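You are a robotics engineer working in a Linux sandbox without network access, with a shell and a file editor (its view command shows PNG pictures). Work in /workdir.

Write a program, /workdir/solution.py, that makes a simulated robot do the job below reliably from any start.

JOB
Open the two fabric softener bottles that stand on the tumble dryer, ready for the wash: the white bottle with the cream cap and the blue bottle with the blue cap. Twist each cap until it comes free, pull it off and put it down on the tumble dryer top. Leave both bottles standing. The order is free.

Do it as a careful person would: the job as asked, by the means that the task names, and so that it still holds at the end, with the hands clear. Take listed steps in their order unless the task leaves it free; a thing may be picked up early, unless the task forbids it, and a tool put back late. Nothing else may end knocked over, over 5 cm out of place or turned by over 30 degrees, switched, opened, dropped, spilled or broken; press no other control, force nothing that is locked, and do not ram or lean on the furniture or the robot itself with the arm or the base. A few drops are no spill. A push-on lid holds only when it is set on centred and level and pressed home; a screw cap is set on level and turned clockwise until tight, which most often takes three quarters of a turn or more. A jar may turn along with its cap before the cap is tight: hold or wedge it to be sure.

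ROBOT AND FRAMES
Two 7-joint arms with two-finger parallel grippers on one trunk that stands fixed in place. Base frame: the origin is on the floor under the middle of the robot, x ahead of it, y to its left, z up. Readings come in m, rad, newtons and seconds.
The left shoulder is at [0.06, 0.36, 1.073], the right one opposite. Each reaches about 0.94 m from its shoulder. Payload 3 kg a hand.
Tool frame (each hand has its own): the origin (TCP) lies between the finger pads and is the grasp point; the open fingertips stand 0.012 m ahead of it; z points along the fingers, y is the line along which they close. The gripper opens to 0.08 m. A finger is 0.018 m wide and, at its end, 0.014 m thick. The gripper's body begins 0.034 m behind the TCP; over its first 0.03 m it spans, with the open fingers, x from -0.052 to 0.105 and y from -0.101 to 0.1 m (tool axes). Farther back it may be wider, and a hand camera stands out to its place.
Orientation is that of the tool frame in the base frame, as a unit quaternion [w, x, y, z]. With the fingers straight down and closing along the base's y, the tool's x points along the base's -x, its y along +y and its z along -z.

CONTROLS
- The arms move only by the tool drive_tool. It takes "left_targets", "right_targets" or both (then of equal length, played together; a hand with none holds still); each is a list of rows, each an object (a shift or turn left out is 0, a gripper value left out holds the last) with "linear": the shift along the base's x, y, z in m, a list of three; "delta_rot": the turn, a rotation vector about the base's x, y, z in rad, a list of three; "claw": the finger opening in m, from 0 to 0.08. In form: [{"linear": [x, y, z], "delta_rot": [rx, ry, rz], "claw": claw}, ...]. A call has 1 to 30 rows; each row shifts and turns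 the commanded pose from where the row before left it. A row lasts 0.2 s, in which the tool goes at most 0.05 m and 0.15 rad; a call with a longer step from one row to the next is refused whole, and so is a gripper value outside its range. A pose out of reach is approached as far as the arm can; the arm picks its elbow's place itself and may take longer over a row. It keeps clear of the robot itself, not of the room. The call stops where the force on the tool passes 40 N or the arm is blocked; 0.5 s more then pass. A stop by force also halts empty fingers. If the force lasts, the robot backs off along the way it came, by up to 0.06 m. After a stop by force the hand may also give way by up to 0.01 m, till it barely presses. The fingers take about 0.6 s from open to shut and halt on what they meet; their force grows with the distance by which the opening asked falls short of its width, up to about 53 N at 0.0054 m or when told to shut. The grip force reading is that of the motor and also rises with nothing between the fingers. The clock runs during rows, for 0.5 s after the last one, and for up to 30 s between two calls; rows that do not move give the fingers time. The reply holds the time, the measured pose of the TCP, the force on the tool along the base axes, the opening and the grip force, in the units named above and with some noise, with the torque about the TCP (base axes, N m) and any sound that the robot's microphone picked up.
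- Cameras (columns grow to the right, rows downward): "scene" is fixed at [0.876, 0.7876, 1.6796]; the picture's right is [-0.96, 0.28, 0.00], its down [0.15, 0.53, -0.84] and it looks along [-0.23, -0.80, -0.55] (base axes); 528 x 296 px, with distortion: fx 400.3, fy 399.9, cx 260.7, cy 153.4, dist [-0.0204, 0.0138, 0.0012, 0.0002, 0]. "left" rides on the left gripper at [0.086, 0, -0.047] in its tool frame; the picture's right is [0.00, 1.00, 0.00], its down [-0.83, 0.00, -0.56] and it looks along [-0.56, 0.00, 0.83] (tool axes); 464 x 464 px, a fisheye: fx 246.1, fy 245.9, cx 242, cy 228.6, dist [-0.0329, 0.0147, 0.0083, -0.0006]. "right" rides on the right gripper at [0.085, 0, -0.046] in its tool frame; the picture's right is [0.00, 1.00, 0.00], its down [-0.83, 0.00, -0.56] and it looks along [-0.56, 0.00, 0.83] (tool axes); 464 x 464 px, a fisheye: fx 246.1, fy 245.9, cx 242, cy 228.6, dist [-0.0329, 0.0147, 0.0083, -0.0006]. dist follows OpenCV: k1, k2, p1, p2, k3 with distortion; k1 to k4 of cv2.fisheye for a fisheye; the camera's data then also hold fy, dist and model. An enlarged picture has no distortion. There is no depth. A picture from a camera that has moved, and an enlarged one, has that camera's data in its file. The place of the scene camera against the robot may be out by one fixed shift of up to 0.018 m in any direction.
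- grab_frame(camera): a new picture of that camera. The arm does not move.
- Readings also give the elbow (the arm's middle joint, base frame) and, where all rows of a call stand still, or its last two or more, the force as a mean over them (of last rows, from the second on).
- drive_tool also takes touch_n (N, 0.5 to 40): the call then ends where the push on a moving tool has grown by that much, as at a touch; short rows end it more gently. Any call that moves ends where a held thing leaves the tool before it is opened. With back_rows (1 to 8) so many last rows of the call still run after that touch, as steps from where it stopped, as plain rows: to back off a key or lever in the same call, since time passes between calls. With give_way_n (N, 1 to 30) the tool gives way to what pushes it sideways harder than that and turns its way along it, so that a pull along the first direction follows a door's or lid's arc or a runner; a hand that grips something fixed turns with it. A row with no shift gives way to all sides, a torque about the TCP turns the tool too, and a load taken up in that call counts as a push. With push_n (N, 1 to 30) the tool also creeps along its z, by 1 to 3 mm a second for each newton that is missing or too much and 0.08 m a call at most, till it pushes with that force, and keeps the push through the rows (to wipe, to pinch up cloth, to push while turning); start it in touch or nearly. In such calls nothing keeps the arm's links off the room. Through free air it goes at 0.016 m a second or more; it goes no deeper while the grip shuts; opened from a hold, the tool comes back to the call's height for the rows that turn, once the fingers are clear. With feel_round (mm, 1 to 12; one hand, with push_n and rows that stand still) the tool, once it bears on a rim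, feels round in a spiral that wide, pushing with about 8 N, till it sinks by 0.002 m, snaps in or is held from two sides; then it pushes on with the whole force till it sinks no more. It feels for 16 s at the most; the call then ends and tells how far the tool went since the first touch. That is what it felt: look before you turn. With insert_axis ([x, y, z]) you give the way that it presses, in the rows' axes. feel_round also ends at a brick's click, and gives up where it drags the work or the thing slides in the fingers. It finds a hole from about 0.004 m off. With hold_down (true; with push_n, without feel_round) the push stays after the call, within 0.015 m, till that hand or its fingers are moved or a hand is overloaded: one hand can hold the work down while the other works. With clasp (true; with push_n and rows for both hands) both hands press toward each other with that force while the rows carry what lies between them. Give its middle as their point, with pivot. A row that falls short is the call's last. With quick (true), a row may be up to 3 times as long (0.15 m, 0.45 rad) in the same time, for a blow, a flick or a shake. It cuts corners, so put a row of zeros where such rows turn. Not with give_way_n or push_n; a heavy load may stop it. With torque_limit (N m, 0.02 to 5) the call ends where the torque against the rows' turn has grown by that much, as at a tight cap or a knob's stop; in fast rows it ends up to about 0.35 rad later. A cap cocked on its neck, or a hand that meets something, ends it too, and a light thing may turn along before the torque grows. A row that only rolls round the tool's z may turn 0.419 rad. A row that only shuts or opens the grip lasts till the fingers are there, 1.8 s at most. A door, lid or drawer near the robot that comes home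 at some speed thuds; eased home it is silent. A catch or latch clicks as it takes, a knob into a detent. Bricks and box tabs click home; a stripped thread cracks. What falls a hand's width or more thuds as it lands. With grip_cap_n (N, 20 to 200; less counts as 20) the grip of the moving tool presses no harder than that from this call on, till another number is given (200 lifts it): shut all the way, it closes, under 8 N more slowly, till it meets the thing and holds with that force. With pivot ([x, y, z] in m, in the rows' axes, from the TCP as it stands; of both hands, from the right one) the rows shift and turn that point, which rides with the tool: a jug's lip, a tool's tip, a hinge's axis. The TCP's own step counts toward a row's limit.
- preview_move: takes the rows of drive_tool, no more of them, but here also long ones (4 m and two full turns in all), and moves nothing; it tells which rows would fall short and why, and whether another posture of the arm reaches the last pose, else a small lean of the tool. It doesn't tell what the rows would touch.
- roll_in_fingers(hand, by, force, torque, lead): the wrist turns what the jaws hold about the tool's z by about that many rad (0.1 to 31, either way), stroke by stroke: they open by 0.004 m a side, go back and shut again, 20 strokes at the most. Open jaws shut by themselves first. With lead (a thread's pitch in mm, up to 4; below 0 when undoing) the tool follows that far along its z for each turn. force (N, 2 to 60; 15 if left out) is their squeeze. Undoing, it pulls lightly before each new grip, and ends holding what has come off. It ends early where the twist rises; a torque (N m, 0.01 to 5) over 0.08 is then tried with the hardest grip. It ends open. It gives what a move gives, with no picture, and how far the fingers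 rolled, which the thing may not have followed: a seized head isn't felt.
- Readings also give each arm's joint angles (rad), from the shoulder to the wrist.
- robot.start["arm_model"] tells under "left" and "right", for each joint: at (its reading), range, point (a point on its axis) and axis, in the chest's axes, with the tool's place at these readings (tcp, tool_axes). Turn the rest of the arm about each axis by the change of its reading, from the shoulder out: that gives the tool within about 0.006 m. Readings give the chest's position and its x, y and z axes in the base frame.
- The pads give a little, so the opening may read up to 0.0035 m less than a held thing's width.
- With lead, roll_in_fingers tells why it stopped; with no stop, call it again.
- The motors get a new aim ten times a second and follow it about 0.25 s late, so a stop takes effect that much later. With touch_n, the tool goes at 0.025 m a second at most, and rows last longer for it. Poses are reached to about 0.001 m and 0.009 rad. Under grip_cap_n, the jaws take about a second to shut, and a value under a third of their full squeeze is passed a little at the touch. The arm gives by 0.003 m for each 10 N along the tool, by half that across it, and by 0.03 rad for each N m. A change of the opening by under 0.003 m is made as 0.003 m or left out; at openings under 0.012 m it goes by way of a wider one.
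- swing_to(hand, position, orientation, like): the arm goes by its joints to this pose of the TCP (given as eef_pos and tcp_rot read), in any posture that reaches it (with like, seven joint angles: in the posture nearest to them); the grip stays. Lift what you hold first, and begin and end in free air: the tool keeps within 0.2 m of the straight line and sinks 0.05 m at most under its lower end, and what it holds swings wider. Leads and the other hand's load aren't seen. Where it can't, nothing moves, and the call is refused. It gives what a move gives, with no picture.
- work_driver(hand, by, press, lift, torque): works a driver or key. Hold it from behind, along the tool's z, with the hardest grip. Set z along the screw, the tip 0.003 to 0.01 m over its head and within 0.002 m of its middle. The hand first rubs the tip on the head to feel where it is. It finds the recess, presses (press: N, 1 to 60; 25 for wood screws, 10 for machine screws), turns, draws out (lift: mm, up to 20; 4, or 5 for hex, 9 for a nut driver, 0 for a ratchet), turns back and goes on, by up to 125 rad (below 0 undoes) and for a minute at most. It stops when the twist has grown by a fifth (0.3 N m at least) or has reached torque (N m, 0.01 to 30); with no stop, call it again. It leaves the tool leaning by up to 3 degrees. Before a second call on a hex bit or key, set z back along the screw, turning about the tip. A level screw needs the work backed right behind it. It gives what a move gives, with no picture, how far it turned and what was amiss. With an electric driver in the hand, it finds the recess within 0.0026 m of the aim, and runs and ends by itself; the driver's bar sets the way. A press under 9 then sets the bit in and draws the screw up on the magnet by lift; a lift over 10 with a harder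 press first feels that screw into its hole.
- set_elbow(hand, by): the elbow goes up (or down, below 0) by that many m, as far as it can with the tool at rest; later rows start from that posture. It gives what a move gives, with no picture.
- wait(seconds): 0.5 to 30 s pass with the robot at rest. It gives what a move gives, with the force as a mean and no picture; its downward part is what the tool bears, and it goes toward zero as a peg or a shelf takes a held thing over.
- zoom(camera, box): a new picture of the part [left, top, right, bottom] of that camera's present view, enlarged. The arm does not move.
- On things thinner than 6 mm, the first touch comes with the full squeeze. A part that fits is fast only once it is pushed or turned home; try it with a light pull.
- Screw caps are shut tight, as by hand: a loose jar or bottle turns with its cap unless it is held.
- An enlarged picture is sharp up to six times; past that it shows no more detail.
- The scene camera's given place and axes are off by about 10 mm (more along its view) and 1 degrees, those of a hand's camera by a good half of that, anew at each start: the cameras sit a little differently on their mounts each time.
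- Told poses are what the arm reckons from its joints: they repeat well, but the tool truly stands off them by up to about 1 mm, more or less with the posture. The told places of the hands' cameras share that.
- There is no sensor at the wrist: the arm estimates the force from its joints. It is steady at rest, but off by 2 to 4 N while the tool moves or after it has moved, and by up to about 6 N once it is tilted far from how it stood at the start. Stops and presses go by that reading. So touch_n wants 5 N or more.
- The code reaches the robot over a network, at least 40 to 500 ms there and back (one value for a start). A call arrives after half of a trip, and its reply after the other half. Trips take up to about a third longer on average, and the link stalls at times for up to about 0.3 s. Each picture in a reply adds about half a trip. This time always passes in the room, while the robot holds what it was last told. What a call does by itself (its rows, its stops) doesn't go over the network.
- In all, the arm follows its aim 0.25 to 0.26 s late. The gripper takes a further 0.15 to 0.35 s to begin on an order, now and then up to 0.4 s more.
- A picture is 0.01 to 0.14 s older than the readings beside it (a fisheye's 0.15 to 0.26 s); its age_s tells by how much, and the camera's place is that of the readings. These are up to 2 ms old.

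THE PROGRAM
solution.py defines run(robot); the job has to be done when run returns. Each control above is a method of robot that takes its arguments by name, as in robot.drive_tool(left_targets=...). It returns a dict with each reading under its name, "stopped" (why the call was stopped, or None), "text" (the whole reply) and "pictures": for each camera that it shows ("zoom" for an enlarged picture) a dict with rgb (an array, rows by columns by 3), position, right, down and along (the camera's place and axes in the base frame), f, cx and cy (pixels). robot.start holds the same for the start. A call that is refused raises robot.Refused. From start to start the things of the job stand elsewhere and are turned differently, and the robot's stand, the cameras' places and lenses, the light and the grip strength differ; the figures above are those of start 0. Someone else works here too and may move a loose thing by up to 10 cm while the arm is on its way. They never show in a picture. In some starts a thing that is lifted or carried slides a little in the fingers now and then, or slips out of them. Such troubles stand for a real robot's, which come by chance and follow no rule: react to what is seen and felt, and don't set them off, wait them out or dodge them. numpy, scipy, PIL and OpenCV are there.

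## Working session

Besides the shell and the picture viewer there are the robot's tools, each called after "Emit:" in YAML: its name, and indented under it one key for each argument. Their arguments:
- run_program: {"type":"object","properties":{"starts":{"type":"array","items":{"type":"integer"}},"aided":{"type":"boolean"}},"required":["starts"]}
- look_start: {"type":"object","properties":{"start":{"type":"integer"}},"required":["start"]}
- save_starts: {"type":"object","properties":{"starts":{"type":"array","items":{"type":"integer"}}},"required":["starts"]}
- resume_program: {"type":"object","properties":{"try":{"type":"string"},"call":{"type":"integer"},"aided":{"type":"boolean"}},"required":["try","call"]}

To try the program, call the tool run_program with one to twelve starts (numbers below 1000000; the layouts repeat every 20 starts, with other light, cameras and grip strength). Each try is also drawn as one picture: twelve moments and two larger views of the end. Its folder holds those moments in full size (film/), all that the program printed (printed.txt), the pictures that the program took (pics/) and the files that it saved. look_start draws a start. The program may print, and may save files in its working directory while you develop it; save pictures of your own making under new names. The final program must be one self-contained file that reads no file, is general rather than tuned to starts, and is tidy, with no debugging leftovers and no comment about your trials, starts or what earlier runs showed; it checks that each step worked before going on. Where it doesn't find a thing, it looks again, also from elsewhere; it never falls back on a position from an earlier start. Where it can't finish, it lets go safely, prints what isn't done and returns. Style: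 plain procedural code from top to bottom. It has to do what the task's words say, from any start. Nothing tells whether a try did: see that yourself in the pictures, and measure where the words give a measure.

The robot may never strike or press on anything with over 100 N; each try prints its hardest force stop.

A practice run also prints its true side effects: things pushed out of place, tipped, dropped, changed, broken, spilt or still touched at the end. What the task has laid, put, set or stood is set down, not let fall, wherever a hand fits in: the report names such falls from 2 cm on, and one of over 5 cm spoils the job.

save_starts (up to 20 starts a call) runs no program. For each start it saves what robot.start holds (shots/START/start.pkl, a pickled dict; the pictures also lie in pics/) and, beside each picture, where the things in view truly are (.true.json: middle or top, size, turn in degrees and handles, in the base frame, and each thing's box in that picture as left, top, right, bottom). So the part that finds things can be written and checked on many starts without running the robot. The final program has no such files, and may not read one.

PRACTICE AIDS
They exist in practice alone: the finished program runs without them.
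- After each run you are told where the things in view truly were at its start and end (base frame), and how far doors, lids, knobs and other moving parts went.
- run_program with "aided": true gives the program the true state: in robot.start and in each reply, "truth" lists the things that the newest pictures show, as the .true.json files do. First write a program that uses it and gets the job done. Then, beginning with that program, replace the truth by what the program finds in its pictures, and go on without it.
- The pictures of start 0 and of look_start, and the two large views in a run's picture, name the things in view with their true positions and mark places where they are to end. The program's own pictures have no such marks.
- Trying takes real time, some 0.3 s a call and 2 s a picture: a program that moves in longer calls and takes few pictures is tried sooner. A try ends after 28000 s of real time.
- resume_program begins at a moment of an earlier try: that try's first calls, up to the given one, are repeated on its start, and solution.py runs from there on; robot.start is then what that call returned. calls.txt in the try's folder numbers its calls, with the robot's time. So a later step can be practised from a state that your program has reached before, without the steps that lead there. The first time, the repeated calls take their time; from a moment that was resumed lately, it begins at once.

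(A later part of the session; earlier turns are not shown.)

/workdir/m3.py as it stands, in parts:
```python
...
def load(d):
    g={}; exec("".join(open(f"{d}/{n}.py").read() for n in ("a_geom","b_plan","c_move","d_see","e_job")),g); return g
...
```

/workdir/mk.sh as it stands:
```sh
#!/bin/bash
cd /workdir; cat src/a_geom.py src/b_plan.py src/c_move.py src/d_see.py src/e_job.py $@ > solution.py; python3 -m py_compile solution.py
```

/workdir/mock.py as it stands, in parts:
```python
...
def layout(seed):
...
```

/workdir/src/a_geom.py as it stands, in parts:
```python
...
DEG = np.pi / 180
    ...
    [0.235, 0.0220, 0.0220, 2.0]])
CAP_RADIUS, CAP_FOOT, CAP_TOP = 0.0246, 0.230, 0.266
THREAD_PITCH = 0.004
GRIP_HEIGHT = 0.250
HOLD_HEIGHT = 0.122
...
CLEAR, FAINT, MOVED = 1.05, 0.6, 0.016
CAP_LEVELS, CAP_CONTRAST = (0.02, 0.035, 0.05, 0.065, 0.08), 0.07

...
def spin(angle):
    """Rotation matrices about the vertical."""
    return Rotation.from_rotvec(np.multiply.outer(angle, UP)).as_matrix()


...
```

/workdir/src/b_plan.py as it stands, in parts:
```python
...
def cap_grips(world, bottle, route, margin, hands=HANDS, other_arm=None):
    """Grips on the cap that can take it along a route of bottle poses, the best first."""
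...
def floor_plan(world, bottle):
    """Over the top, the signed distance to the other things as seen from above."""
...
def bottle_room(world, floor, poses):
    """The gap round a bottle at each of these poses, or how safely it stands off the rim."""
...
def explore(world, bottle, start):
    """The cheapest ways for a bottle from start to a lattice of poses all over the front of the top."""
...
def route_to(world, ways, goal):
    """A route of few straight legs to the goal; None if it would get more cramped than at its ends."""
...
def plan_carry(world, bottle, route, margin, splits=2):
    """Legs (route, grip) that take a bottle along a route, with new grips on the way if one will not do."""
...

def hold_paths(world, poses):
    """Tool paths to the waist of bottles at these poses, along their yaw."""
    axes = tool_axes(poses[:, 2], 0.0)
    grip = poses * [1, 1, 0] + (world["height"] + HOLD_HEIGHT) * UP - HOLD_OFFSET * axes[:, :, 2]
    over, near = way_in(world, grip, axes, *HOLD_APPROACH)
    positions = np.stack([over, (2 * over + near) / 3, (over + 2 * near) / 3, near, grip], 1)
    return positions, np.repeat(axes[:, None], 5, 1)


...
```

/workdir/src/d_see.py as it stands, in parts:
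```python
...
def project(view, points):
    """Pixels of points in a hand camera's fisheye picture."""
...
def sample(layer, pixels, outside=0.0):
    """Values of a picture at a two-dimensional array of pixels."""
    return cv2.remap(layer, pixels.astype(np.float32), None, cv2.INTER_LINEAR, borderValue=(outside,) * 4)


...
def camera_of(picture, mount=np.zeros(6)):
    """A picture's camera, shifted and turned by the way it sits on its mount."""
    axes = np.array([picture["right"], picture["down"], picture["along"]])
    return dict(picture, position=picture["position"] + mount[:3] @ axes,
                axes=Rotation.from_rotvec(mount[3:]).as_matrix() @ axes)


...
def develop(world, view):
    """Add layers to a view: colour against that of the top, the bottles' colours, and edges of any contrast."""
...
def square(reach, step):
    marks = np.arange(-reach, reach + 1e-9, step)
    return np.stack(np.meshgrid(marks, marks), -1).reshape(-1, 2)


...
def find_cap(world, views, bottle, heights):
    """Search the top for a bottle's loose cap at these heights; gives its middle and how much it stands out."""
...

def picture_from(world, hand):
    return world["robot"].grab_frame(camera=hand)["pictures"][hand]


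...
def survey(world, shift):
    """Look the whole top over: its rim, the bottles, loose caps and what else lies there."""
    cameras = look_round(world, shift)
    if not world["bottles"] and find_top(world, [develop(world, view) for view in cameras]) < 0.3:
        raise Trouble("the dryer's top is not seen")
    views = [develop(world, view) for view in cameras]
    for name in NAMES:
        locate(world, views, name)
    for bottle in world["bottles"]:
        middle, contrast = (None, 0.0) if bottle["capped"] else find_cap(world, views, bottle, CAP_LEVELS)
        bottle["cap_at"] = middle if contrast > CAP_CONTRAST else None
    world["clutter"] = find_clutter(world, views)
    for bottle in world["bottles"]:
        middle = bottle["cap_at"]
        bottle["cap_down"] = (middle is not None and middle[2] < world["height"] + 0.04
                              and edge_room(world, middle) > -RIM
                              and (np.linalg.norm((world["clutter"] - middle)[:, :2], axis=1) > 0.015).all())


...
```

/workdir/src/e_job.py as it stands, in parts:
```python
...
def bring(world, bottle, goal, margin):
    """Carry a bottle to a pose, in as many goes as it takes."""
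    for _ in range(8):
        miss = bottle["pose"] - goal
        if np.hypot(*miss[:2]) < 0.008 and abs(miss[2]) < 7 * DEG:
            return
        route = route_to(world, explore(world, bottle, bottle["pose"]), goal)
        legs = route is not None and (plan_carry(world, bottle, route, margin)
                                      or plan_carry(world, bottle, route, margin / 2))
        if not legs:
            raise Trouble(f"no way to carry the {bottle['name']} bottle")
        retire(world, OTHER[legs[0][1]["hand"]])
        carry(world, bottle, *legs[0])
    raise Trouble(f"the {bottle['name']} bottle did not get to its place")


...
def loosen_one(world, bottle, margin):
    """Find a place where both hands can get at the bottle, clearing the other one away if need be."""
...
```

View /workdir/t.png

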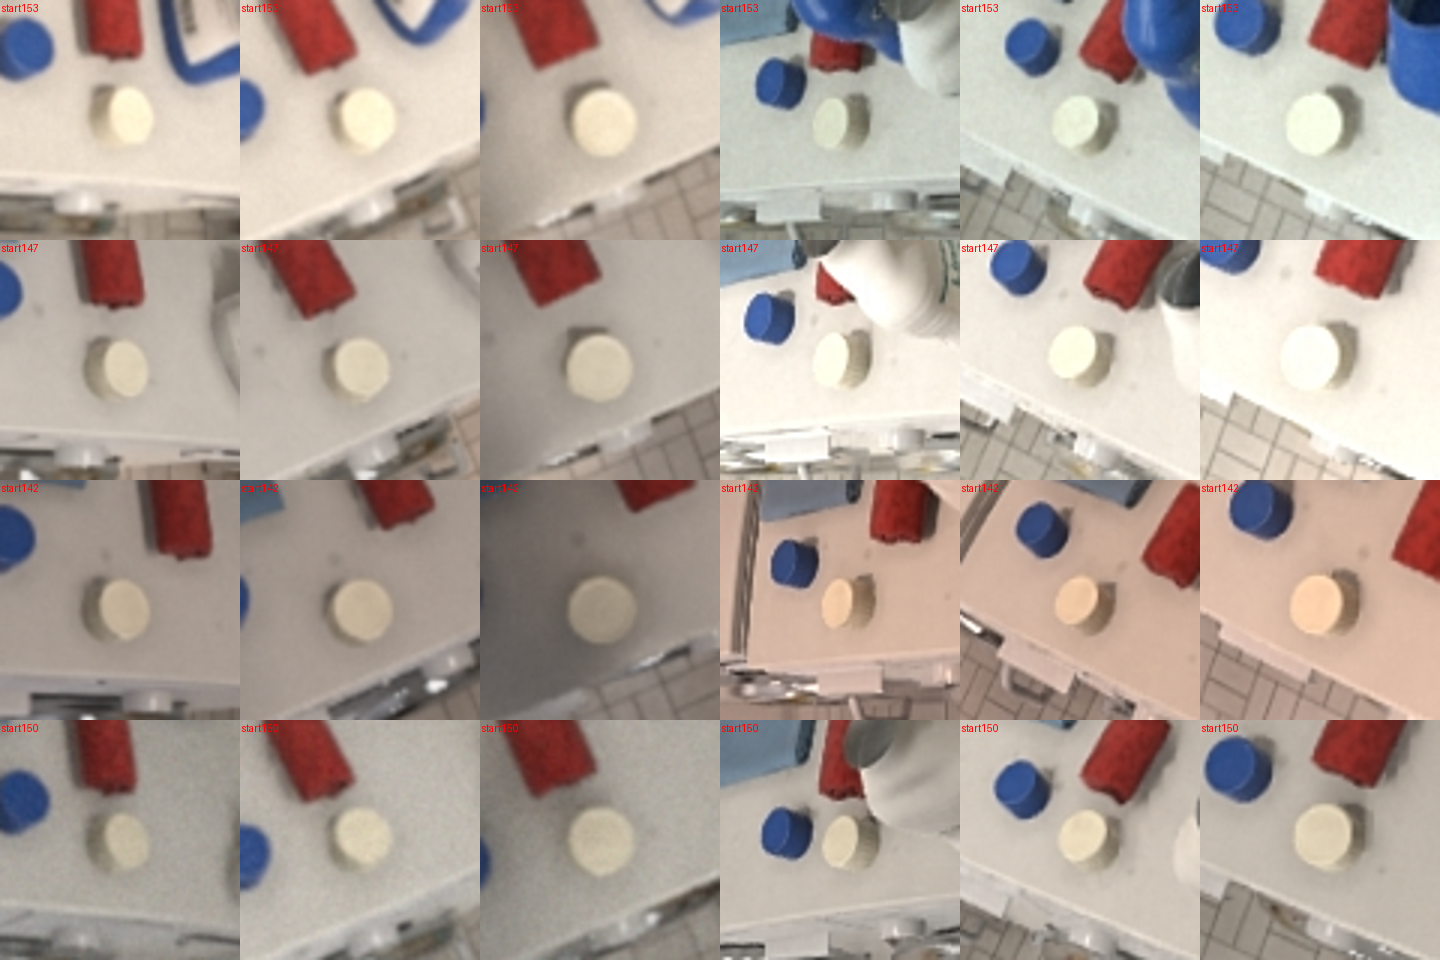

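```bash
cd /workdir; cat > k3.py <<'E'
import pickle, sys, numpy as np
exec("".join(open(f"src/{n}.py").read() for n in ("a_geom","b_plan","c_move","d_see","e_job")))
S=pickle.load(open("surveys.pkl","rb"))
def cap_rim(world, views, place, H=CAP_TOP-CAP_FOOT, R=CAP_RADIUS-0.001):
    rim = spin(np.linspace(0, 2 * np.pi, 41)) @ [R, 0, 0] + [*place[:2], world["height"] + H]
    scores = []
    for view in views:
        pixels = project(view, rim + np.insert(square(0.012, 0.001), 2, 0, axis=1)[:, None])
        du, dv = np.moveaxis(np.diff(pixels, axis=1), -1, 0)
        across = np.dstack([dv ** 2 - du ** 2, -2 * du * dv]) / (du ** 2 + dv ** 2)[..., None]
        scores.append((sample(view["edges"], (pixels[:, 1:] + pixels[:, :-1]) / 2) * across).sum(2).mean(1).max())
    return np.array(scores)
rng=np.random.default_rng(0)
for s in S:
    if s["first"]: continue
    w=s["world"]; views=[develop(w,camera_of(p,w["mounts"][h])) for h,p in s["pics"]]
    line=s["run"][5:]+" %d"%s["end"]
    for b in w["bottles"]:
        if b["cap_at"] is None: continue
        r=cap_rim(w,views,b["cap_at"]); c=find_cap(w,views,b,CAP_LEVELS)
        line+=" | %s rim %.2f (min %.2f) col %.2f"%(b["name"][0],np.median(r),r.min(),c[1])
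    neg=[]
    for _ in range(25):
        p=np.array([w["front"]+rng.uniform(0.03,0.3),w["right"]+rng.uniform(0.03,0.55),0.87])
        if all(b["cap_at"] is None or np.linalg.norm((b["cap_at"]-p)[:2])>0.04 for b in w["bottles"]):
            neg.append(np.median(cap_rim(w,views,p)))
    print(line,"| neg max %.2f"%max(neg))
E
python3 k3.py
```

```text
016_start0 43 | b rim 2.23 (min 1.77) col 0.47 | w rim 2.15 (min 1.52) col 0.30 | neg max 0.71
016_start10 34 | b rim 2.13 (min 1.75) col 0.44 | w rim 1.56 (min 0.35) col 0.19 | neg max 0.41
016_start17 43 | b rim 2.00 (min 1.85) col 0.43 | w rim 2.19 (min 1.60) col 0.30 | neg max 0.74
016_start18 37 | b rim 2.01 (min 0.95) col 0.43 | w rim 1.89 (min 0.80) col 0.34 | neg max 0.67
016_start19 31 | b rim 2.10 (min 0.30) col 0.46 | w rim 2.35 (min 0.53) col 0.32 | neg max 0.64
016_start8 43 | b rim 2.12 (min 1.98) col 0.46 | w rim 2.04 (min 0.79) col 0.13 | neg max 0.59
017_start101 31 | b rim 2.00 (min 1.23) col 0.47 | w rim 2.15 (min 0.52) col 0.28 | neg max 0.76
017_start102 43 | b rim 2.08 (min 1.72) col 0.48 | w rim 2.35 (min 1.58) col 0.32 | neg max 0.44
017_start103 41 | neg max 0.62
017_start103 49 | w rim 2.05 (min 1.52) col 0.31 | neg max 0.68
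017_start103 55 | w rim 2.15 (min 1.92) col 0.27 | neg max 0.47
017_start103 61 | w rim 2.26 (min 1.88) col 0.27 | neg max 0.51
017_start104 34 | b rim 2.04 (min 1.84) col 0.49 | w rim 2.18 (min 1.92) col 0.31 | neg max 0.67
017_start105 43 | b rim 1.88 (min 1.75) col 0.48 | w rim 2.12 (min 1.73) col 0.36 | neg max 0.34
017_start106 40 | b rim 1.98 (min 1.81) col 0.47 | w rim 1.90 (min 1.76) col 0.33 | neg max 0.65
017_start107 37 | b rim 2.13 (min 1.54) col 0.48 | neg max 0.47
017_start109 49 | b rim 2.05 (min 1.83) col 0.49 | w rim 2.15 (min 1.56) col 0.37 | neg max 0.90
017_start111 40 | b rim 1.64 (min 0.40) col 0.43 | w rim 1.94 (min 1.44) col 0.33 | neg max 0.57
017_start112 40 | b rim 1.96 (min 1.85) col 0.49 | w rim 2.07 (min 1.39) col 0.36 | neg max 0.71
017_start113 46 | b rim 2.16 (min 1.90) col 0.49 | w rim 2.21 (min 1.64) col 0.32 | neg max 0.65
017_start114 31 | b rim 2.14 (min 1.80) col 0.48 | w rim 2.36 (min 2.10) col 0.30 | neg max 0.86
023_start115 31 | b rim 2.11 (min 1.92) col 0.49 | w rim 2.24 (min 0.27) col 0.15 | neg max 0.62
023_start116 34 | b rim 1.98 (min 1.84) col 0.48 | w rim 2.14 (min 1.98) col 0.33 | neg max 0.95
023_start117 31 | b rim 1.98 (min 1.64) col 0.48 | w rim 2.07 (min 1.67) col 0.36 | neg max 0.71
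023_start118 34 | b rim 2.04 (min 0.90) col 0.42 | w rim 1.90 (min 0.83) col 0.32 | neg max 0.61
023_start119 46 | b rim 1.93 (min 0.25) col 0.43 | w rim 2.20 (min 0.57) col 0.30 | neg max 0.44
023_start120 49 | b rim 1.89 (min 1.58) col 0.48 | w rim 1.82 (min 1.32) col 0.35 | neg max 0.81
023_start121 40 | b rim 1.94 (min 1.33) col 0.46 | w rim 2.00 (min 1.35) col 0.35 | neg max 0.53
023_start123 37 | b rim 2.05 (min 1.73) col 0.49 | w rim 2.22 (min 1.53) col 0.21 | neg max 0.68
023_start125 43 | b rim 2.09 (min 1.65) col 0.49 | neg max 0.92
023_start125 51 | b rim 2.07 (min 1.61) col 0.50 | neg max 0.73
023_start125 81 | b rim 2.09 (min 1.61) col 0.49 | neg max 0.55
023_start125 111 | b rim 2.10 (min 1.60) col 0.49 | neg max 0.66
023_start125 141 | b rim 2.10 (min 1.60) col 0.50 | neg max 0.50
023_start125 147 | b rim 2.09 (min 1.62) col 0.50 | neg max 0.56
023_start125 153 | b rim 2.09 (min 1.63) col 0.49 | neg max 0.59
023_start126 40 | b rim 1.97 (min 1.53) col 0.50 | w rim 2.22 (min 1.72) col 0.32 | neg max 0.57
023_start128 43 | b rim 2.07 (min 1.13) col 0.46 | w rim 2.13 (min 0.76) col 0.33 | neg max 0.81
023_start132 11 | neg max 0.46
023_start132 17 | neg max 0.98
023_start132 49 | b rim 2.02 (min 1.87) col 0.47 | w rim 2.18 (min 1.55) col 0.35 | neg max 0.57
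024_start142 37 | b rim 2.07 (min 1.75) col 0.49 | w rim 2.40 (min 1.81) col 0.29 | neg max 0.47
024_start144 37 | b rim 2.12 (min 1.62) col 0.48 | w rim 1.96 (min 1.24) col 0.39 | neg max 0.61
024_start145 43 | b rim 2.18 (min 1.96) col 0.49 | w rim 2.21 (min 1.95) col 0.33 | neg max 0.46
024_start147 40 | b rim 2.13 (min 1.95) col 0.48 | w rim 2.13 (min 1.47) col 0.10 | neg max 0.92
024_start149 37 | b rim 1.98 (min 1.88) col 0.46 | w rim 1.94 (min 1.69) col 0.31 | neg max 0.89
024_start150 40 | b rim 1.99 (min 1.82) col 0.49 | w rim 2.01 (min 1.60) col 0.28 | neg max 0.55
024_start151 46 | b rim 1.66 (min 0.43) col 0.42 | w rim 2.17 (min 1.38) col 0.33 | neg max 0.57
024_start152 40 | b rim 1.98 (min 1.78) col 0.47 | w rim 2.22 (min 1.67) col 0.38 | neg max 0.62
024_start153 37 | b rim 2.06 (min 1.85) col 0.48 | w rim 1.90 (min 1.50) col 0.03 | neg max 0.66
024_start153 43 | b rim 2.08 (min 1.89) col 0.49 | neg max 0.69
024_start153 49 | b rim 2.06 (min 1.88) col 0.48 | neg max 0.64
024_start154 31 | b rim 2.10 (min 2.03) col 0.49 | w rim 2.28 (min 0.91) col 0.29 | neg max 0.92
024_start156 31 | b rim 2.06 (min 1.92) col 0.47 | w rim 2.12 (min 1.75) col 0.28 | neg max 0.88
024_start158 37 | b rim 1.39 (min 0.36) col 0.42 | w rim 1.97 (min 1.35) col 0.29 | neg max 0.55
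```

```bash
cd /workdir; cat mock.py; cat mock0.txt; sed -n '/^def overhead_seeds/,/^def bottle_room/p' src/b_plan.py
```

```text
# dry run of the whole plan on random layouts, without a robot
import pickle, sys, time, numpy as np
exec("".join(open(f"src/{n}.py").read() for n in ("a_geom","b_plan","c_move","d_see","e_job")))
np.set_printoptions(precision=3,suppress=True)
BASE=[pickle.load(open(f"runs/{d}/looks.pkl","rb")) for d in ("023_start132","023_start126","023_start116","023_start128","017_start111")]
BASE=[(D["looks"][6]["world"],read_arms(D["start"])) for D in BASE]
LOG=[]
def layout(seed):
    rng=np.random.default_rng(seed); w0,arms=BASE[seed%len(BASE)]
    w=dict(w0,arms=arms,bottles=[],engaged={})
    for name in NAMES[::rng.choice([-1,1])]:
        while True:
            p=np.array([w["front"]+rng.uniform(0.03,0.37),w["right"]+rng.uniform(0.04,0.45),rng.uniform(0,np.pi)])
            if min(np.hypot(*(p[:2]-arms[h]["point"][0,:2])) for h in HANDS)>0.94: continue
            b={"name":name,"turned":0.0,"loose":False,"cap_at":None,"cap_down":False,"handled":False,"setbacks":0,"pose":p,"home":p,"capped":True}
            if bottle_room(w,floor_plan(w,b),p[None])[0]<0.005: continue
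            if any(np.hypot(*(p-o["pose"])[:2])<0.127 for o in w["bottles"]): continue
            w["bottles"].append(b); break
    w["now"]={h+"_joint angles":station_posture(w,h,*REST_POSE) for h in HANDS}
    return w
def swing(world,hand,q): world["now"][hand+"_joint angles"]=q
def carry(world,bottle,route,grip):
    travel(world,grip["hand"],grip["track"][0]); swing(world,grip["hand"],grip["track"][-1]); bottle["pose"]=route[-1].copy(); LOG.append("c"+bottle["name"][0])
def loosen(world,bottle,hold,margin):
    holder,hand=hold["hand"],OTHER[hold["hand"]]
    retire(world,hand); travel(world,holder,hold["track"][0]); swing(world,holder,hold["track"][-1])
    grips=twist_grips(world,bottle,bottle["pose"],holder,joints(world,holder),margin/2)
    if not grips: swing(world,holder,hold["track"][0]); raise Trouble("no twist")
    travel(world,hand,grips[0]["track"][0]); swing(world,hand,grips[0]["track"][-1]); retire(world,hand)
    swing(world,holder,hold["track"][0]); retire(world,holder); bottle.update(loose=True,turned=LOOSE_TURN); LOG.append("L"+bottle["name"][0])
def run_off(world,bottle,grip,margin):
    travel(world,grip["hand"],grip["track"][0]); swing(world,grip["hand"],grip["track"][-1]); LOG.append("O%s%.1f"%(bottle["name"][0],grip["cost"])); return grip["way"]
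def set_cap_down(world,bottle,hand,way):
    bottle.update(capped=False,cap_down=True,cap_at=way["positions"][-1]-0.02*UP)
def survey(world,shift): pass
def let_go(world):
    for h in HANDS: swing(world,h,station_posture(world,h,*REST_POSE))
def dry(w):
    for attempt in range(12):
        bottle=None
        try:
            let_go(w)
            step,bottle=next_step(w)
            if not step: break
            while step:
                step(w,bottle,0.01 if bottle["setbacks"]<2 else 0.005); step,bottle=next_step(w)
        except Trouble as t:
            LOG.append("!"+str(t)); bottle["setbacks"]+=1 if bottle["setbacks"]%2==0 and 0 else 2
if __name__=="__main__":
    for seed in range(*map(int,sys.argv[1:4])):
        w=layout(seed); LOG.clear(); t=time.process_time()
        where=[(b["name"][0],(b["pose"]-[w["front"],w["right"],0]).round(2).tolist()) for b in w["bottles"]]
        dry(w)
        print(seed,"FAIL" if undone(w) or not all(map(is_home,w["bottles"])) else "ok",where," ".join(LOG),"t%.0f"%(time.process_time()-t),flush=True)
0 ok [('b', [0.12, 0.06, 0.05]), ('w', [0.28, 0.26, 2.94])] cw Lw cw cb Lb Ow1.0 Ob1.1 t27
1 ok [('w', [0.14, 0.21, 2.6]), ('b', [0.29, 0.26, 1.04])] cw cb Lb cb cw Lw cw Ob1.3 Ow0.9 t67
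2 ok [('b', [0.05, 0.15, 2.07]), ('w', [0.22, 0.1, 1.36])] cw Lw cw Lb Ow0.8 Ob1.4 t24
3 ok [('b', [0.06, 0.22, 1.5]), ('w', [0.13, 0.04, 3.06])] Lw cb Lb cb Ow1.9 Ob1.0 t28
4 ok [('b', [0.24, 0.19, 2.52]), ('w', [0.09, 0.4, 1.71])] cb Lb cb cw Lw cw Ob0.9 Ow1.1 t30
5 ok [('b', [0.3, 0.25, 0.9]), ('w', [0.05, 0.2, 1.28])] cw cb Lb cb Lw cw Ob1.2 Ow1.2 t42
6 ok [('w', [0.15, 0.19, 1.18]), ('b', [0.05, 0.39, 0.03])] cw Lw cw cb Lb cb Ow1.0 Ob1.3 t38
7 ok [('b', [0.13, 0.15, 0.8]), ('w', [0.24, 0.06, 0.11])] cw Lw cw cb Lb cb Ow1.1 Ob1.1 t30
8 ok [('b', [0.16, 0.08, 1.5]), ('w', [0.1, 0.37, 1.33])] cb Lb cb Lw Ob1.0 Ow1.2 t25
9 ok [('w', [0.19, 0.07, 0.02]), ('b', [0.24, 0.24, 2.49])] cb Lb cb cw Lw cw Ob1.0 Ow1.0 t27
10 ok [('b', [0.1, 0.38, 0.47]), ('w', [0.2, 0.1, 2.16])] cw Lw cw cb Lb Ow0.9 Ob1.1 t24
11 ok [('w', [0.08, 0.42, 0.22]), ('b', [0.12, 0.1, 2.48])] cb Lb cb Lw Ob1.3 Ow1.3 t27
12 ok [('b', [0.15, 0.13, 2.11]), ('w', [0.07, 0.41, 2.7])] cb Lb cb cw Lw cw Ob1.2 Ow1.5 t38
13 ok [('b', [0.06, 0.43, 1.93]), ('w', [0.21, 0.09, 2.56])] cw Lw cw cb Lb cb Ow0.9 Ob1.2 t30
14 ok [('w', [0.25, 0.26, 2.39]), ('b', [0.28, 0.07, 2.03])] cb Lb cb cw Lw cw Ob1.0 Ow1.2 t56
15 ok [('b', [0.22, 0.1, 2.26]), ('w', [0.15, 0.23, 3.07])] cb Lb cb Lw Ob1.1 Ow0.8 t20
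16 ok [('b', [0.18, 0.08, 1.09]), ('w', [0.22, 0.21, 0.44])] cw Lw cw cb Lb cb Ow0.9 Ob1.1 t44
17 ok [('b', [0.1, 0.2, 1.35]), ('w', [0.31, 0.2, 0.64])] cw Lw cw cb Lb cb Ow1.1 Ob1.2 t29
18 ok [('b', [0.27, 0.16, 0.26]), ('w', [0.36, 0.27, 2.02])] cw cw cw Lw cw cw cb Lb cb Ow1.6 Ob0.9 t47
19 ok [('b', [0.21, 0.17, 2.88]), ('w', [0.24, 0.33, 1.95])] cb cw Lw cw Lb cb Ow0.9 Ob0.9 t27
20 ok [('b', [0.19, 0.09, 1.64]), ('w', [0.37, 0.32, 1.41])] cw Lw cw cw cb Lb cb Ow1.4 Ob0.9 t60
21 ok [('w', [0.07, 0.43, 2.12]), ('b', [0.11, 0.12, 3.0])] Lb cw Lw cw Ob1.4 Ow1.3 t25
22 ok [('b', [0.1, 0.08, 2.05]), ('w', [0.31, 0.06, 1.74])] cw Lw cw Lb Ow1.2 Ob0.8 t18
23 ok [('w', [0.25, 0.09, 0.36]), ('b', [0.03, 0.38, 0.8])] cw Lw cw cb Lb cb Ow0.8 Ob1.2 t24
24 ok [('w', [0.27, 0.21, 2.96]), ('b', [0.04, 0.37, 1.89])] cw Lw cw cb Lb cb Ow1.0 Ob1.2 t49
25 ok [('b', [0.03, 0.13, 1.16]), ('w', [0.3, 0.1, 1.7])] cw Lw cw Lb Ow1.0 Ob1.2 t18
26 ok [('b', [0.11, 0.07, 2.24]), ('w', [0.31, 0.26, 1.99])] cw Lw cw Lb Ow1.3 Ob1.2 t70
27 ok [('w', [0.14, 0.09, 1.02]), ('b', [0.29, 0.15, 2.48])] cb Lb cb cw Lw cw Ob0.7 Ow1.1 t28
28 ok [('b', [0.33, 0.35, 0.1]), ('w', [0.05, 0.18, 2.75])] cw cb Lb cb cw Lw cw Ob1.0 Ow1.2 t39
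29 ok [('b', [0.07, 0.05, 1.24]), ('w', [0.3, 0.29, 3.09])] cw Lw cw cb Lb cb Ow1.2 Ob1.2 t71
30 ok [('w', [0.18, 0.08, 1.86]), ('b', [0.07, 0.2, 1.86])] cw Lw cw Lb Ow1.3 Ob1.0 t28
31 ok [('b', [0.05, 0.32, 1.48]), ('w', [0.26, 0.06, 0.16])] cw Lw cw Lb Ow1.0 Ob1.0 t20
32 ok [('b', [0.22, 0.19, 1.01]), ('w', [0.03, 0.23, 2.55])] cb Lb cb cw Lw cw Ob0.8 Ow1.1 t25
33 ok [('b', [0.23, 0.19, 2.38]), ('w', [0.11, 0.06, 0.35])] cb Lb cb cw Lw cw Ob1.0 Ow1.2 t36
34 ok [('w', [0.09, 0.4, 3.14]), ('b', [0.26, 0.3, 0.9])] cb Lb cb cw Lw cw Ob1.3 Ow0.9 t45
35 ok [('w', [0.06, 0.04, 1.42]), ('b', [0.04, 0.28, 1.81])] cw Lw cw Lb Ow2.3 Ob1.6 t41
36 FAIL [('w', [0.26, 0.25, 1.68]), ('b', [0.14, 0.21, 2.06])] cw cw cw Lw !no way to carry the white bottle cb Lb cb !no way to carry the white bottle !no way to carry the white bottle Ob0.9 t43
37 ok [('w', [0.25, 0.07, 2.21]), ('b', [0.14, 0.22, 3.08])] cw Lw cw Lb Ow1.0 Ob0.9 t23
38 ok [('w', [0.2, 0.22, 1.52]), ('b', [0.08, 0.07, 2.31])] cw Lw cw cb Lb cb Ow0.8 Ob1.5 t33
39 ok [('b', [0.21, 0.1, 0.96]), ('w', [0.11, 0.43, 2.09])] cb Lb cb cw Lw cw Ob0.8 Ow1.1 t23
40 ok [('b', [0.07, 0.08, 2.0]), ('w', [0.18, 0.19, 0.86])] cw Lw cw cb Lb cb Ow0.9 Ob1.6 t27
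41 ok [('b', [0.23, 0.18, 1.95]), ('w', [0.08, 0.15, 1.83])] cw cb Lb cb cw Lw cw Ob1.4 Ow1.4 t35
42 ok [('w', [0.06, 0.44, 2.39]), ('b', [0.3, 0.09, 1.41])] cb Lb cb cw Lw cw Ob0.8 Ow1.2 t31
43 ok [('b', [0.04, 0.05, 2.64]), ('w', [0.23, 0.13, 2.36])] cw Lw cw cb Lb cb Ow1.0 Ob1.0 t27
44 ok [('b', [0.12, 0.21, 3.04]), ('w', [0.09, 0.39, 0.51])] Lb cw Lw cw Ob1.1 Ow1.1 t19
45 ok [('b', [0.23, 0.21, 2.11]), ('w', [0.05, 0.06, 0.38])] cb Lb cb cw Lw cw Ob0.8 Ow1.4 t55
46 ok [('b', [0.06, 0.15, 1.95]), ('w', [0.29, 0.25, 2.35])] cb cw Lw cw Lb cb Ow1.3 Ob1.2 t46
47 ok [('w', [0.29, 0.23, 0.33]), ('b', [0.22, 0.09, 2.37])] cw Lw cw cb Lb cb Ow0.8 Ob0.8 t25
48 ok [('w', [0.07, 0.08, 1.49]), ('b', [0.26, 0.33, 2.32])] cb Lb cb cw Lw cw Ob0.7 Ow1.4 t29
49 ok [('w', [0.23, 0.2, 1.96]), ('b', [0.25, 0.05, 2.44])] cb Lb cb cw Lw cw Ob1.0 Ow1.1 t37
50 ok [('b', [0.31, 0.26, 3.06]), ('w', [0.07, 0.09, 3.09])] cb Lb cb cw Lw Ob1.0 Ow1.1 t31
51 ok [('w', [0.13, 0.14, 0.7]), ('b', [0.28, 0.21, 1.55])] cw cb Lb cb Lw cw Ob1.6 Ow1.2 t39
52 ok [('b', [0.04, 0.14, 2.97]), ('w', [0.33, 0.23, 0.37])] cw cw Lw cw cw Lb Ow1.0 Ob1.4 t25
53 ok [('b', [0.27, 0.18, 2.93]), ('w', [0.13, 0.16, 1.88])] cb cb Lb cb cb cw Lw cw Ob1.2 Ow1.0 t33
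54 ok [('w', [0.21, 0.07, 1.81]), ('b', [0.06, 0.23, 2.1])] cw Lw cw Lb Ow1.3 Ob1.0 t41
def overhead_seeds(hand, aim, pitch, slew):
    """Rough postures for grips from above."""
    seeds = np.tile([INWARD[hand] * aim, 0.6, 0.0, 1.3, 0.0, 0.0, 0.0], (len(pitch), 1))
    seeds[:, 5], seeds[:, 6] = np.maximum(pitch - 0.2, 0.45), np.maximum(-np.pi - slew, -3.5)
    return seeds


def cap_grips(world, bottle, route, margin, hands=HANDS, other_arm=None):
    """Grips on the cap that can take it along a route of bottle poses, the best first."""
    tree, stops, grips = things(world, bottle), in_steps(route, 0.05, 25 * DEG), []
    turns = stops[:, 2] - stops[0, 2]
    pitch, slew = (v.ravel() * DEG for v in np.meshgrid(PITCHES, np.arange(-200, 31, 10)))
    pitch, slew = (v[np.cos(slew) * np.cos(pitch) > -0.05] for v in (pitch, slew))
    for hand in hands:
        aim = bearing(world, hand, stops[0])
        heading = aim + INWARD[hand] * slew
        axes = tool_axes(heading[:, None] + turns, pitch[:, None])
        middle = grip_points(world, hand, stops) + 0 * axes[..., 0]
        (over, near), (last, off) = (way_in(world, middle[:, k], axes[:, k], *CAP_APPROACH) for k in (0, -1))
        positions = np.concatenate([np.stack([over, near], 1), middle, np.stack([off, last], 1)], 1)
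        axes = axes[:, np.r_[0, 0, 0:len(stops), -1, -1]]
        keep, gap, track = follow(world, tree, hand, positions, axes, overhead_seeds(hand, aim, pitch, slew),
                                  margin, other_arm)
        cost = risk(world, hand, track, gap) + 0.3 * np.abs(75 * DEG - pitch[keep]) + 0.02 * np.abs(slew[keep])
        grips += [{"hand": hand, "heading": heading[i], "pitch": pitch[i], "turn": turns[-1], "track": t, "cost": c}
                  for i, t, c in zip(keep, track, cost)]
    return sorted(grips, key=lambda grip: grip["cost"])


def stroke_grips(world, bottle, pose, margin, strokes, hands=HANDS, other_arm=None):
    """Grips for unscrewing at that pose, the best first; long strokes count for a little."""
    grips = []
    for stroke in np.multiply(strokes, DEG):
        if grips and grips[0]["cost"] < 0.2 / stroke:
            break
        found = cap_grips(world, bottle, [pose, pose + [0, 0, stroke]], margin, hands, other_arm)
        grips = sorted(grips + [dict(g, cost=g["cost"] + 0.2 / stroke) for g in found], key=lambda g: g["cost"])
    return grips


def floor_plan(world, bottle):
    """Over the top, the signed distance to the other things as seen from above."""
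    points = things(world, bottle).data
    taken = np.zeros((int(TOP_DEPTH / CELL) + 1, int(TOP_WIDTH / CELL) + 1), bool)
    cells = np.rint((points[edge_room(world, points) > 0, :2] - [world["front"], world["right"]]) / CELL).astype(int)
    taken[tuple(np.minimum(cells, np.array(taken.shape) - 1).T)] = True
    taken[-1] = True
    taken = ndimage.binary_fill_holes(taken | ndimage.binary_closing(taken, np.ones((3, 3))))
    return CELL * (ndimage.distance_transform_edt(~taken) - ndimage.distance_transform_edt(taken))


def bottle_room(world, floor, poses):
```

```bash
cd /workdir; cat > m4.py <<'E'
exec(open("mock.py").read().split('if __name__')[0])
w=layout(36); b=[b for b in w["bottles"] if b["name"]=="white"][0]
print(w["front"],w["right"],[ (x["name"],x["pose"]) for x in w["bottles"]])
_b=bring
def bring(world,bottle,goal,margin):
    print("bring",bottle["name"],bottle["pose"],"->",goal)
    route=route_to(world,explore(world,bottle,bottle["pose"]),goal); print(route)
    if route is not None:
        print("ends",[len(cap_grips(world,bottle,route[[k]],margin)) for k in (0,-1)])
        for sp in (2,3):
            legs=plan_carry(world,bottle,route,margin,sp); print(sp,legs and [(l[0][-1],l[1]["hand"],round(l[1]["pitch"]/DEG)) for l in legs])
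    _b(world,bottle,goal,margin)
try: loosen_one(w,b,0.01)
except Trouble as t: print(t)
E
python3 m4.py
```

```text
0.6260000000000002 -0.1799999999999997 [('white', array([0.888, 0.07 , 1.682])), ('blue', array([0.768, 0.027, 2.065]))]
bring white [0.888 0.07  1.682] -> [ 0.768 -0.13  -0.238]
[[ 0.888  0.07   1.682]
 [ 0.868 -0.03   0.984]
 [ 0.768 -0.13  -0.238]]
ends [11, 139]
2 [(array([ 0.872, -0.01 ,  1.124]), 'left', 47), (array([ 0.843, -0.055,  0.679]), 'right', 55), (array([ 0.768, -0.13 , -0.238]), 'right', 65)]
3 [(array([ 0.872, -0.01 ,  1.124]), 'left', 47), (array([ 0.843, -0.055,  0.679]), 'right', 55), (array([ 0.768, -0.13 , -0.238]), 'right', 65)]
bring white [ 0.768 -0.13  -0.238] -> [0.888 0.07  1.595]
[[ 0.768 -0.13  -0.238]
 [ 0.868 -0.03   1.333]
 [ 0.888  0.07   1.595]]
ends [139, 11]
2 None
3 None
no way to carry the white bottle
```

```bash
cd /workdir; pkill -f mock.py; cp -r src src_v3; python3 - <<'E'
import re
p="src/b_plan.py"; s=open(p).read()
s=s.replace('''def hold_paths(world, poses):''','''def plan_trip(world, bottle, goal, margin):
    """Legs that take a bottle to a goal, by the route found from where it stands or by the one found from the goal."""
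    out = route_to(world, explore(world, bottle, bottle["pose"]), goal)
    legs = out is not None and plan_carry(world, bottle, out, margin)
    if legs:
        return legs
    back = route_to(world, explore(world, bottle, goal), bottle["pose"])
    return back is not None and plan_carry(world, bottle, back[::-1], margin)


def hold_paths(world, poses):''')
open(p,"w").write(s)
p="src/e_job.py"; s=open(p).read()
s=s.replace('''        route = route_to(world, explore(world, bottle, bottle["pose"]), goal)
        legs = route is not None and (plan_carry(world, bottle, route, margin)
                                      or plan_carry(world, bottle, route, margin / 2))
''','''        legs = plan_trip(world, bottle, goal, margin) or plan_trip(world, bottle, goal, margin / 2)
''')
open(p,"w").write(s)
p="src/d_see.py"; s=open(p).read()
s=s.replace('''def picture_from(world, hand):''','''def cap_rim(world, views, place):
    """How clearly the views show the round top of a cap that stands on the dryer about there."""
    rim = spin(np.linspace(0, 360 * DEG, 41)) @ [CAP_RADIUS - 0.001, 0, 0] + [*place[:2], world["height"] + CAP_HEIGHT]
    scores = []
    for view in views:
        pixels = project(view, rim + np.insert(square(0.012, 0.001), 2, 0, axis=1)[:, None])
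        du, dv = np.moveaxis(np.diff(pixels, axis=1), -1, 0)
        across = np.dstack([dv ** 2 - du ** 2, -2 * du * dv]) / (du ** 2 + dv ** 2)[..., None]
        scores.append((sample(view["edges"], (pixels[:, 1:] + pixels[:, :-1]) / 2) * across).sum(2).mean(1).max())
    return np.median(scores)


def locate_cap(world, views, bottle):
    """Where a bottle's loose cap is seen, by its rim or by its colour; None if it is not."""
    if bottle["cap_at"] is not None and cap_rim(world, views, bottle["cap_at"]) > CAP_ROUND:
        return bottle["cap_at"]
    middle, contrast = find_cap(world, views, bottle, CAP_LEVELS)
    seen = contrast > CAP_CONTRAST or (contrast > CAP_CONTRAST / 4 and cap_rim(world, views, middle) > CAP_ROUND)
    return middle if seen else None


def picture_from(world, hand):''')
s=s.replace('''        middle, contrast = (None, 0.0) if bottle["capped"] else find_cap(world, views, bottle, CAP_LEVELS)
        bottle["cap_at"] = middle if contrast > CAP_CONTRAST else None
''','''        bottle["cap_at"] = None if bottle["capped"] else locate_cap(world, views, bottle)
''')
open(p,"w").write(s)
p="src/a_geom.py"; s=open(p).read()
s=s.replace("CAP_LEVELS, CAP_CONTRAST = (0.02, 0.035, 0.05, 0.065, 0.08), 0.07","CAP_LEVELS, CAP_CONTRAST, CAP_ROUND = (0.02, 0.035, 0.05, 0.065, 0.08), 0.07, 1.25")
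s=s.replace("CAP_RADIUS, CAP_FOOT, CAP_TOP = 0.0246, 0.230, 0.266\n","CAP_RADIUS, CAP_FOOT, CAP_TOP = 0.0246, 0.230, 0.266\nCAP_HEIGHT = CAP_TOP - CAP_FOOT\n")
open(p,"w").write(s)
E
python3 mock.py 36 37 1; nproc
```

```text
36 ok [('w', [0.26, 0.25, 1.68]), ('b', [0.14, 0.21, 2.06])] cw cw cw Lw cw cw cw cw cb Lb cb !no room to unscrew the white bottle's cap Ow1.7 Ob0.9 t44
2
```

```bash
cd /workdir; cat > src/z_inject.py <<'E'


_survey, _set_cap_down = survey, set_cap_down
INJ = {"shift": False, "fetch": False}


def survey(world, shift):
    _survey(world, shift)
    if not INJ["shift"]:
        INJ["shift"] = True
        rng = np.random.default_rng(int(1e4 * abs(world["robot"].start["left_eef_pos"][1])))
        for b in world["bottles"]:
            for _ in range(200):
                a = rng.uniform(0, 2 * np.pi)
                pose = b["pose"] + np.array([np.cos(a), np.sin(a), 0]) * rng.uniform(0.04, 0.10)
                if bottle_room(world, floor_plan(world, b), pose[None])[0] > 0.01 and pose[0] < world["front"] + 0.3:
                    print("INJECT", b["name"], b["pose"], "believed", pose)
                    b["pose"] = b["home"] = pose
                    break


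def set_cap_down(world, bottle, hand, way):
    _set_cap_down(world, bottle, hand, way)
    if not INJ["fetch"]:
        INJ["fetch"] = True
        bottle["cap_down"] = False
E
./mk.sh src/z_dev.py src/z_inject.py
```

```text
(no output)
```

Emit:
run_program:
  starts: [160,163,166,171]

```text
start 160: the program ran to its end; ended at 509 s after 287 calls; force stops 0; side effects: none; picture: runs/025_start160/film.png
truly, at the start (base frame, m): fabric softener middle [0.696, -0.061, 0.981], turned -43.0 degrees; tumble dryer top top [0.855, 0.05, 0.85], turned -90.0 degrees; fabric softener middle [0.876, 0.043, 0.981], turned -132.0 degrees; lid middle [0.696, -0.061, 1.098], turned -43.0 degrees
truly, at the end (base frame, m): fabric softener middle [0.697, -0.058, 0.981], turned -39.0 degrees; tumble dryer top top [0.855, 0.05, 0.85], turned -90.0 degrees; fabric softener middle [0.882, 0.04, 0.981], turned -113.0 degrees; penne box middle [0.428, -0.872, 1.235], turned -180.0 degrees
truly, parts that move: soap jar pump slides from 0 (shut) to 13 (open) mm: -0 at the start, -0 to -0 on the way, -0 at the end; tumble dryer program dial turns from 0 (shut) to 315 (open) degrees: -0 at the start, -0 to -0 on the way, -0 at the end; tumble dryer start button slides from 0 (shut) to 2 (open) mm: -0 at the start, -0 to -0 on the way, -0 at the end; tumble dryer water tank slides from 0 (shut) to 200 (open) mm: 0 at the start, 0 to 0 on the way, 0 at the end
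INJECT blue [0.882 0.045 0.803] believed [0.842 0.081 0.803]
INJECT white [ 0.698 -0.06   2.304] believed [0.638 0.009 2.304]
Setback: the blue bottle is not where it was
Both bottles stand open, and their caps lie on the dryer.
cpu 60 [299, 307]

start 163: the program ran to its end; ended at 507 s after 269 calls; force stops 0; side effects: none; picture: runs/025_start163/film.png
truly, at the start (base frame, m): fabric softener middle [0.685, -0.079, 0.981], turned 141.0 degrees; tumble dryer top top [0.855, 0.05, 0.85], turned -90.0 degrees; fabric softener middle [0.849, 0.006, 0.981], turned 174.0 degrees; lid middle [0.685, -0.079, 1.098], turned 141.0 degrees; lid middle [0.849, 0.006, 1.098], turned 174.0 degrees; rolled socks middle [0.72, 0.07, 0.88], turned 0.0 degrees
truly, at the end (base frame, m): fabric softener middle [0.683, -0.077, 0.981], turned 146.0 degrees; tumble dryer top top [0.855, 0.05, 0.85], turned -90.0 degrees; fabric softener middle [0.85, 0.008, 0.981], turned 173.0 degrees; penne box middle [0.428, -0.872, 1.235], turned -180.0 degrees
truly, parts that move: soap jar pump slides from 0 (shut) to 13 (open) mm: -0 at the start, -0 to -0 on the way, -0 at the end; tumble dryer program dial turns from 0 (shut) to 315 (open) degrees: -0 at the start, -0 to -0 on the way, -0 at the end; tumble dryer start button slides from 0 (shut) to 2 (open) mm: -0 at the start, -0 to -0 on the way, -0 at the end; tumble dryer water tank slides from 0 (shut) to 200 (open) mm: 0 at the start, 0 to 0 on the way, 0 at the end; tumble dryer power button slides from 0 (shut) to 2 (open) mm: -0 at the start, -0 to -0 on the way, -0 at the end; tap spout turns from 0 (shut) to 60 (open) degrees: 0 at the start, 0 to 0 on the way, 0 at the end
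INJECT blue [0.849 0.008 3.002] believed [0.867 0.101 3.002]
INJECT white [ 0.685 -0.077  2.443] believed [ 0.657 -0.125  2.443]
Setback: the blue bottle is not where it was
Both bottles stand open, and their caps lie on the dryer.
cpu 58 [276, 307]

start 166: the program ran to its end; ended at 668 s after 300 calls; force stops 0; side effects: none; picture: runs/025_start166/film.png
truly, at the start (base frame, m): fabric softener middle [0.879, -0.146, 0.981], turned -170.0 degrees; tumble dryer top top [0.905, 0.1, 0.85], turned -90.0 degrees; fabric softener middle [0.909, -0.008, 0.981], turned -111.0 degrees; lid middle [0.879, -0.146, 1.098], turned -170.0 degrees
truly, at the end (base frame, m): fabric softener middle [0.878, -0.147, 0.981], turned -164.0 degrees; tumble dryer top top [0.905, 0.1, 0.85], turned -90.0 degrees; fabric softener middle [0.884, 0.007, 0.981], turned -109.0 degrees; penne box middle [0.478, -0.822, 1.235], turned -180.0 degrees; long rice box middle [0.337, -0.824, 1.225], turned -179.0 degrees
truly, parts that move: soap jar pump slides from 0 (shut) to 13 (open) mm: -0 at the start, -0 to -0 on the way, -0 at the end; tumble dryer program dial turns from 0 (shut) to 315 (open) degrees: -0 at the start, -0 to -0 on the way, -0 at the end; tumble dryer water tank slides from 0 (shut) to 200 (open) mm: 0 at the start, 0 to 0 on the way, 0 at the end; tap spout turns from 0 (shut) to 60 (open) degrees: 0 at the start, 0 to 0 on the way, 0 at the end; hot tap turns from 0 (shut) to 85 (open) degrees: -0 at the start, -0 to -0 on the way, -0 at the end
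INJECT blue [ 0.909 -0.002  1.152] believed [0.876 0.071 1.152]
INJECT white [ 0.881 -0.143  0.175] believed [ 0.819 -0.141  0.175]
Setback: the blue bottle is not where it was
Both bottles stand open, and their caps lie on the dryer.
cpu 155 [299, 303]

start 171: the program ran to its end; ended at 559 s after 248 calls; force stops 0; side effects: none; picture: runs/025_start171/film.png
truly, at the start (base frame, m): fabric softener middle [0.867, -0.129, 0.981], turned 62.0 degrees; tumble dryer top top [0.905, 0.05, 0.85], turned -90.0 degrees; fabric softener middle [0.705, -0.045, 0.981], turned 53.0 degrees; lid middle [0.705, -0.045, 1.098], turned 53.0 degrees; lid middle [0.867, -0.129, 1.098], turned 62.0 degrees
truly, at the end (base frame, m): fabric softener middle [0.868, -0.127, 0.981], turned 61.0 degrees; tumble dryer top top [0.905, 0.05, 0.85], turned -90.0 degrees; fabric softener middle [0.684, -0.031, 0.981], turned 57.0 degrees; penne box middle [0.478, -0.872, 1.235], turned -180.0 degrees
truly, parts that move: soap jar pump slides from 0 (shut) to 13 (open) mm: -0 at the start, -0 to -0 on the way, -0 at the end; tumble dryer program dial turns from 0 (shut) to 315 (open) degrees: -0 at the start, -0 to -0 on the way, -0 at the end; tumble dryer start button slides from 0 (shut) to 2 (open) mm: -0 at the start, -0 to -0 on the way, -0 at the end; tumble dryer power button slides from 0 (shut) to 2 (open) mm: -0 at the start, -0 to -0 on the way, -0 at the end; tumble dryer water tank slides from 0 (shut) to 200 (open) mm: 0 at the start, 0 to 0 on the way, 0 at the end
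INJECT blue [ 0.705 -0.044  0.977] believed [ 0.715 -0.134  0.977]
INJECT white [ 0.87  -0.128  1.117] believed [ 0.923 -0.062  1.117]
Setback: the white bottle is not where it was
Both bottles stand open, and their caps lie on the dryer.
cpu 86 [307, 303]
```

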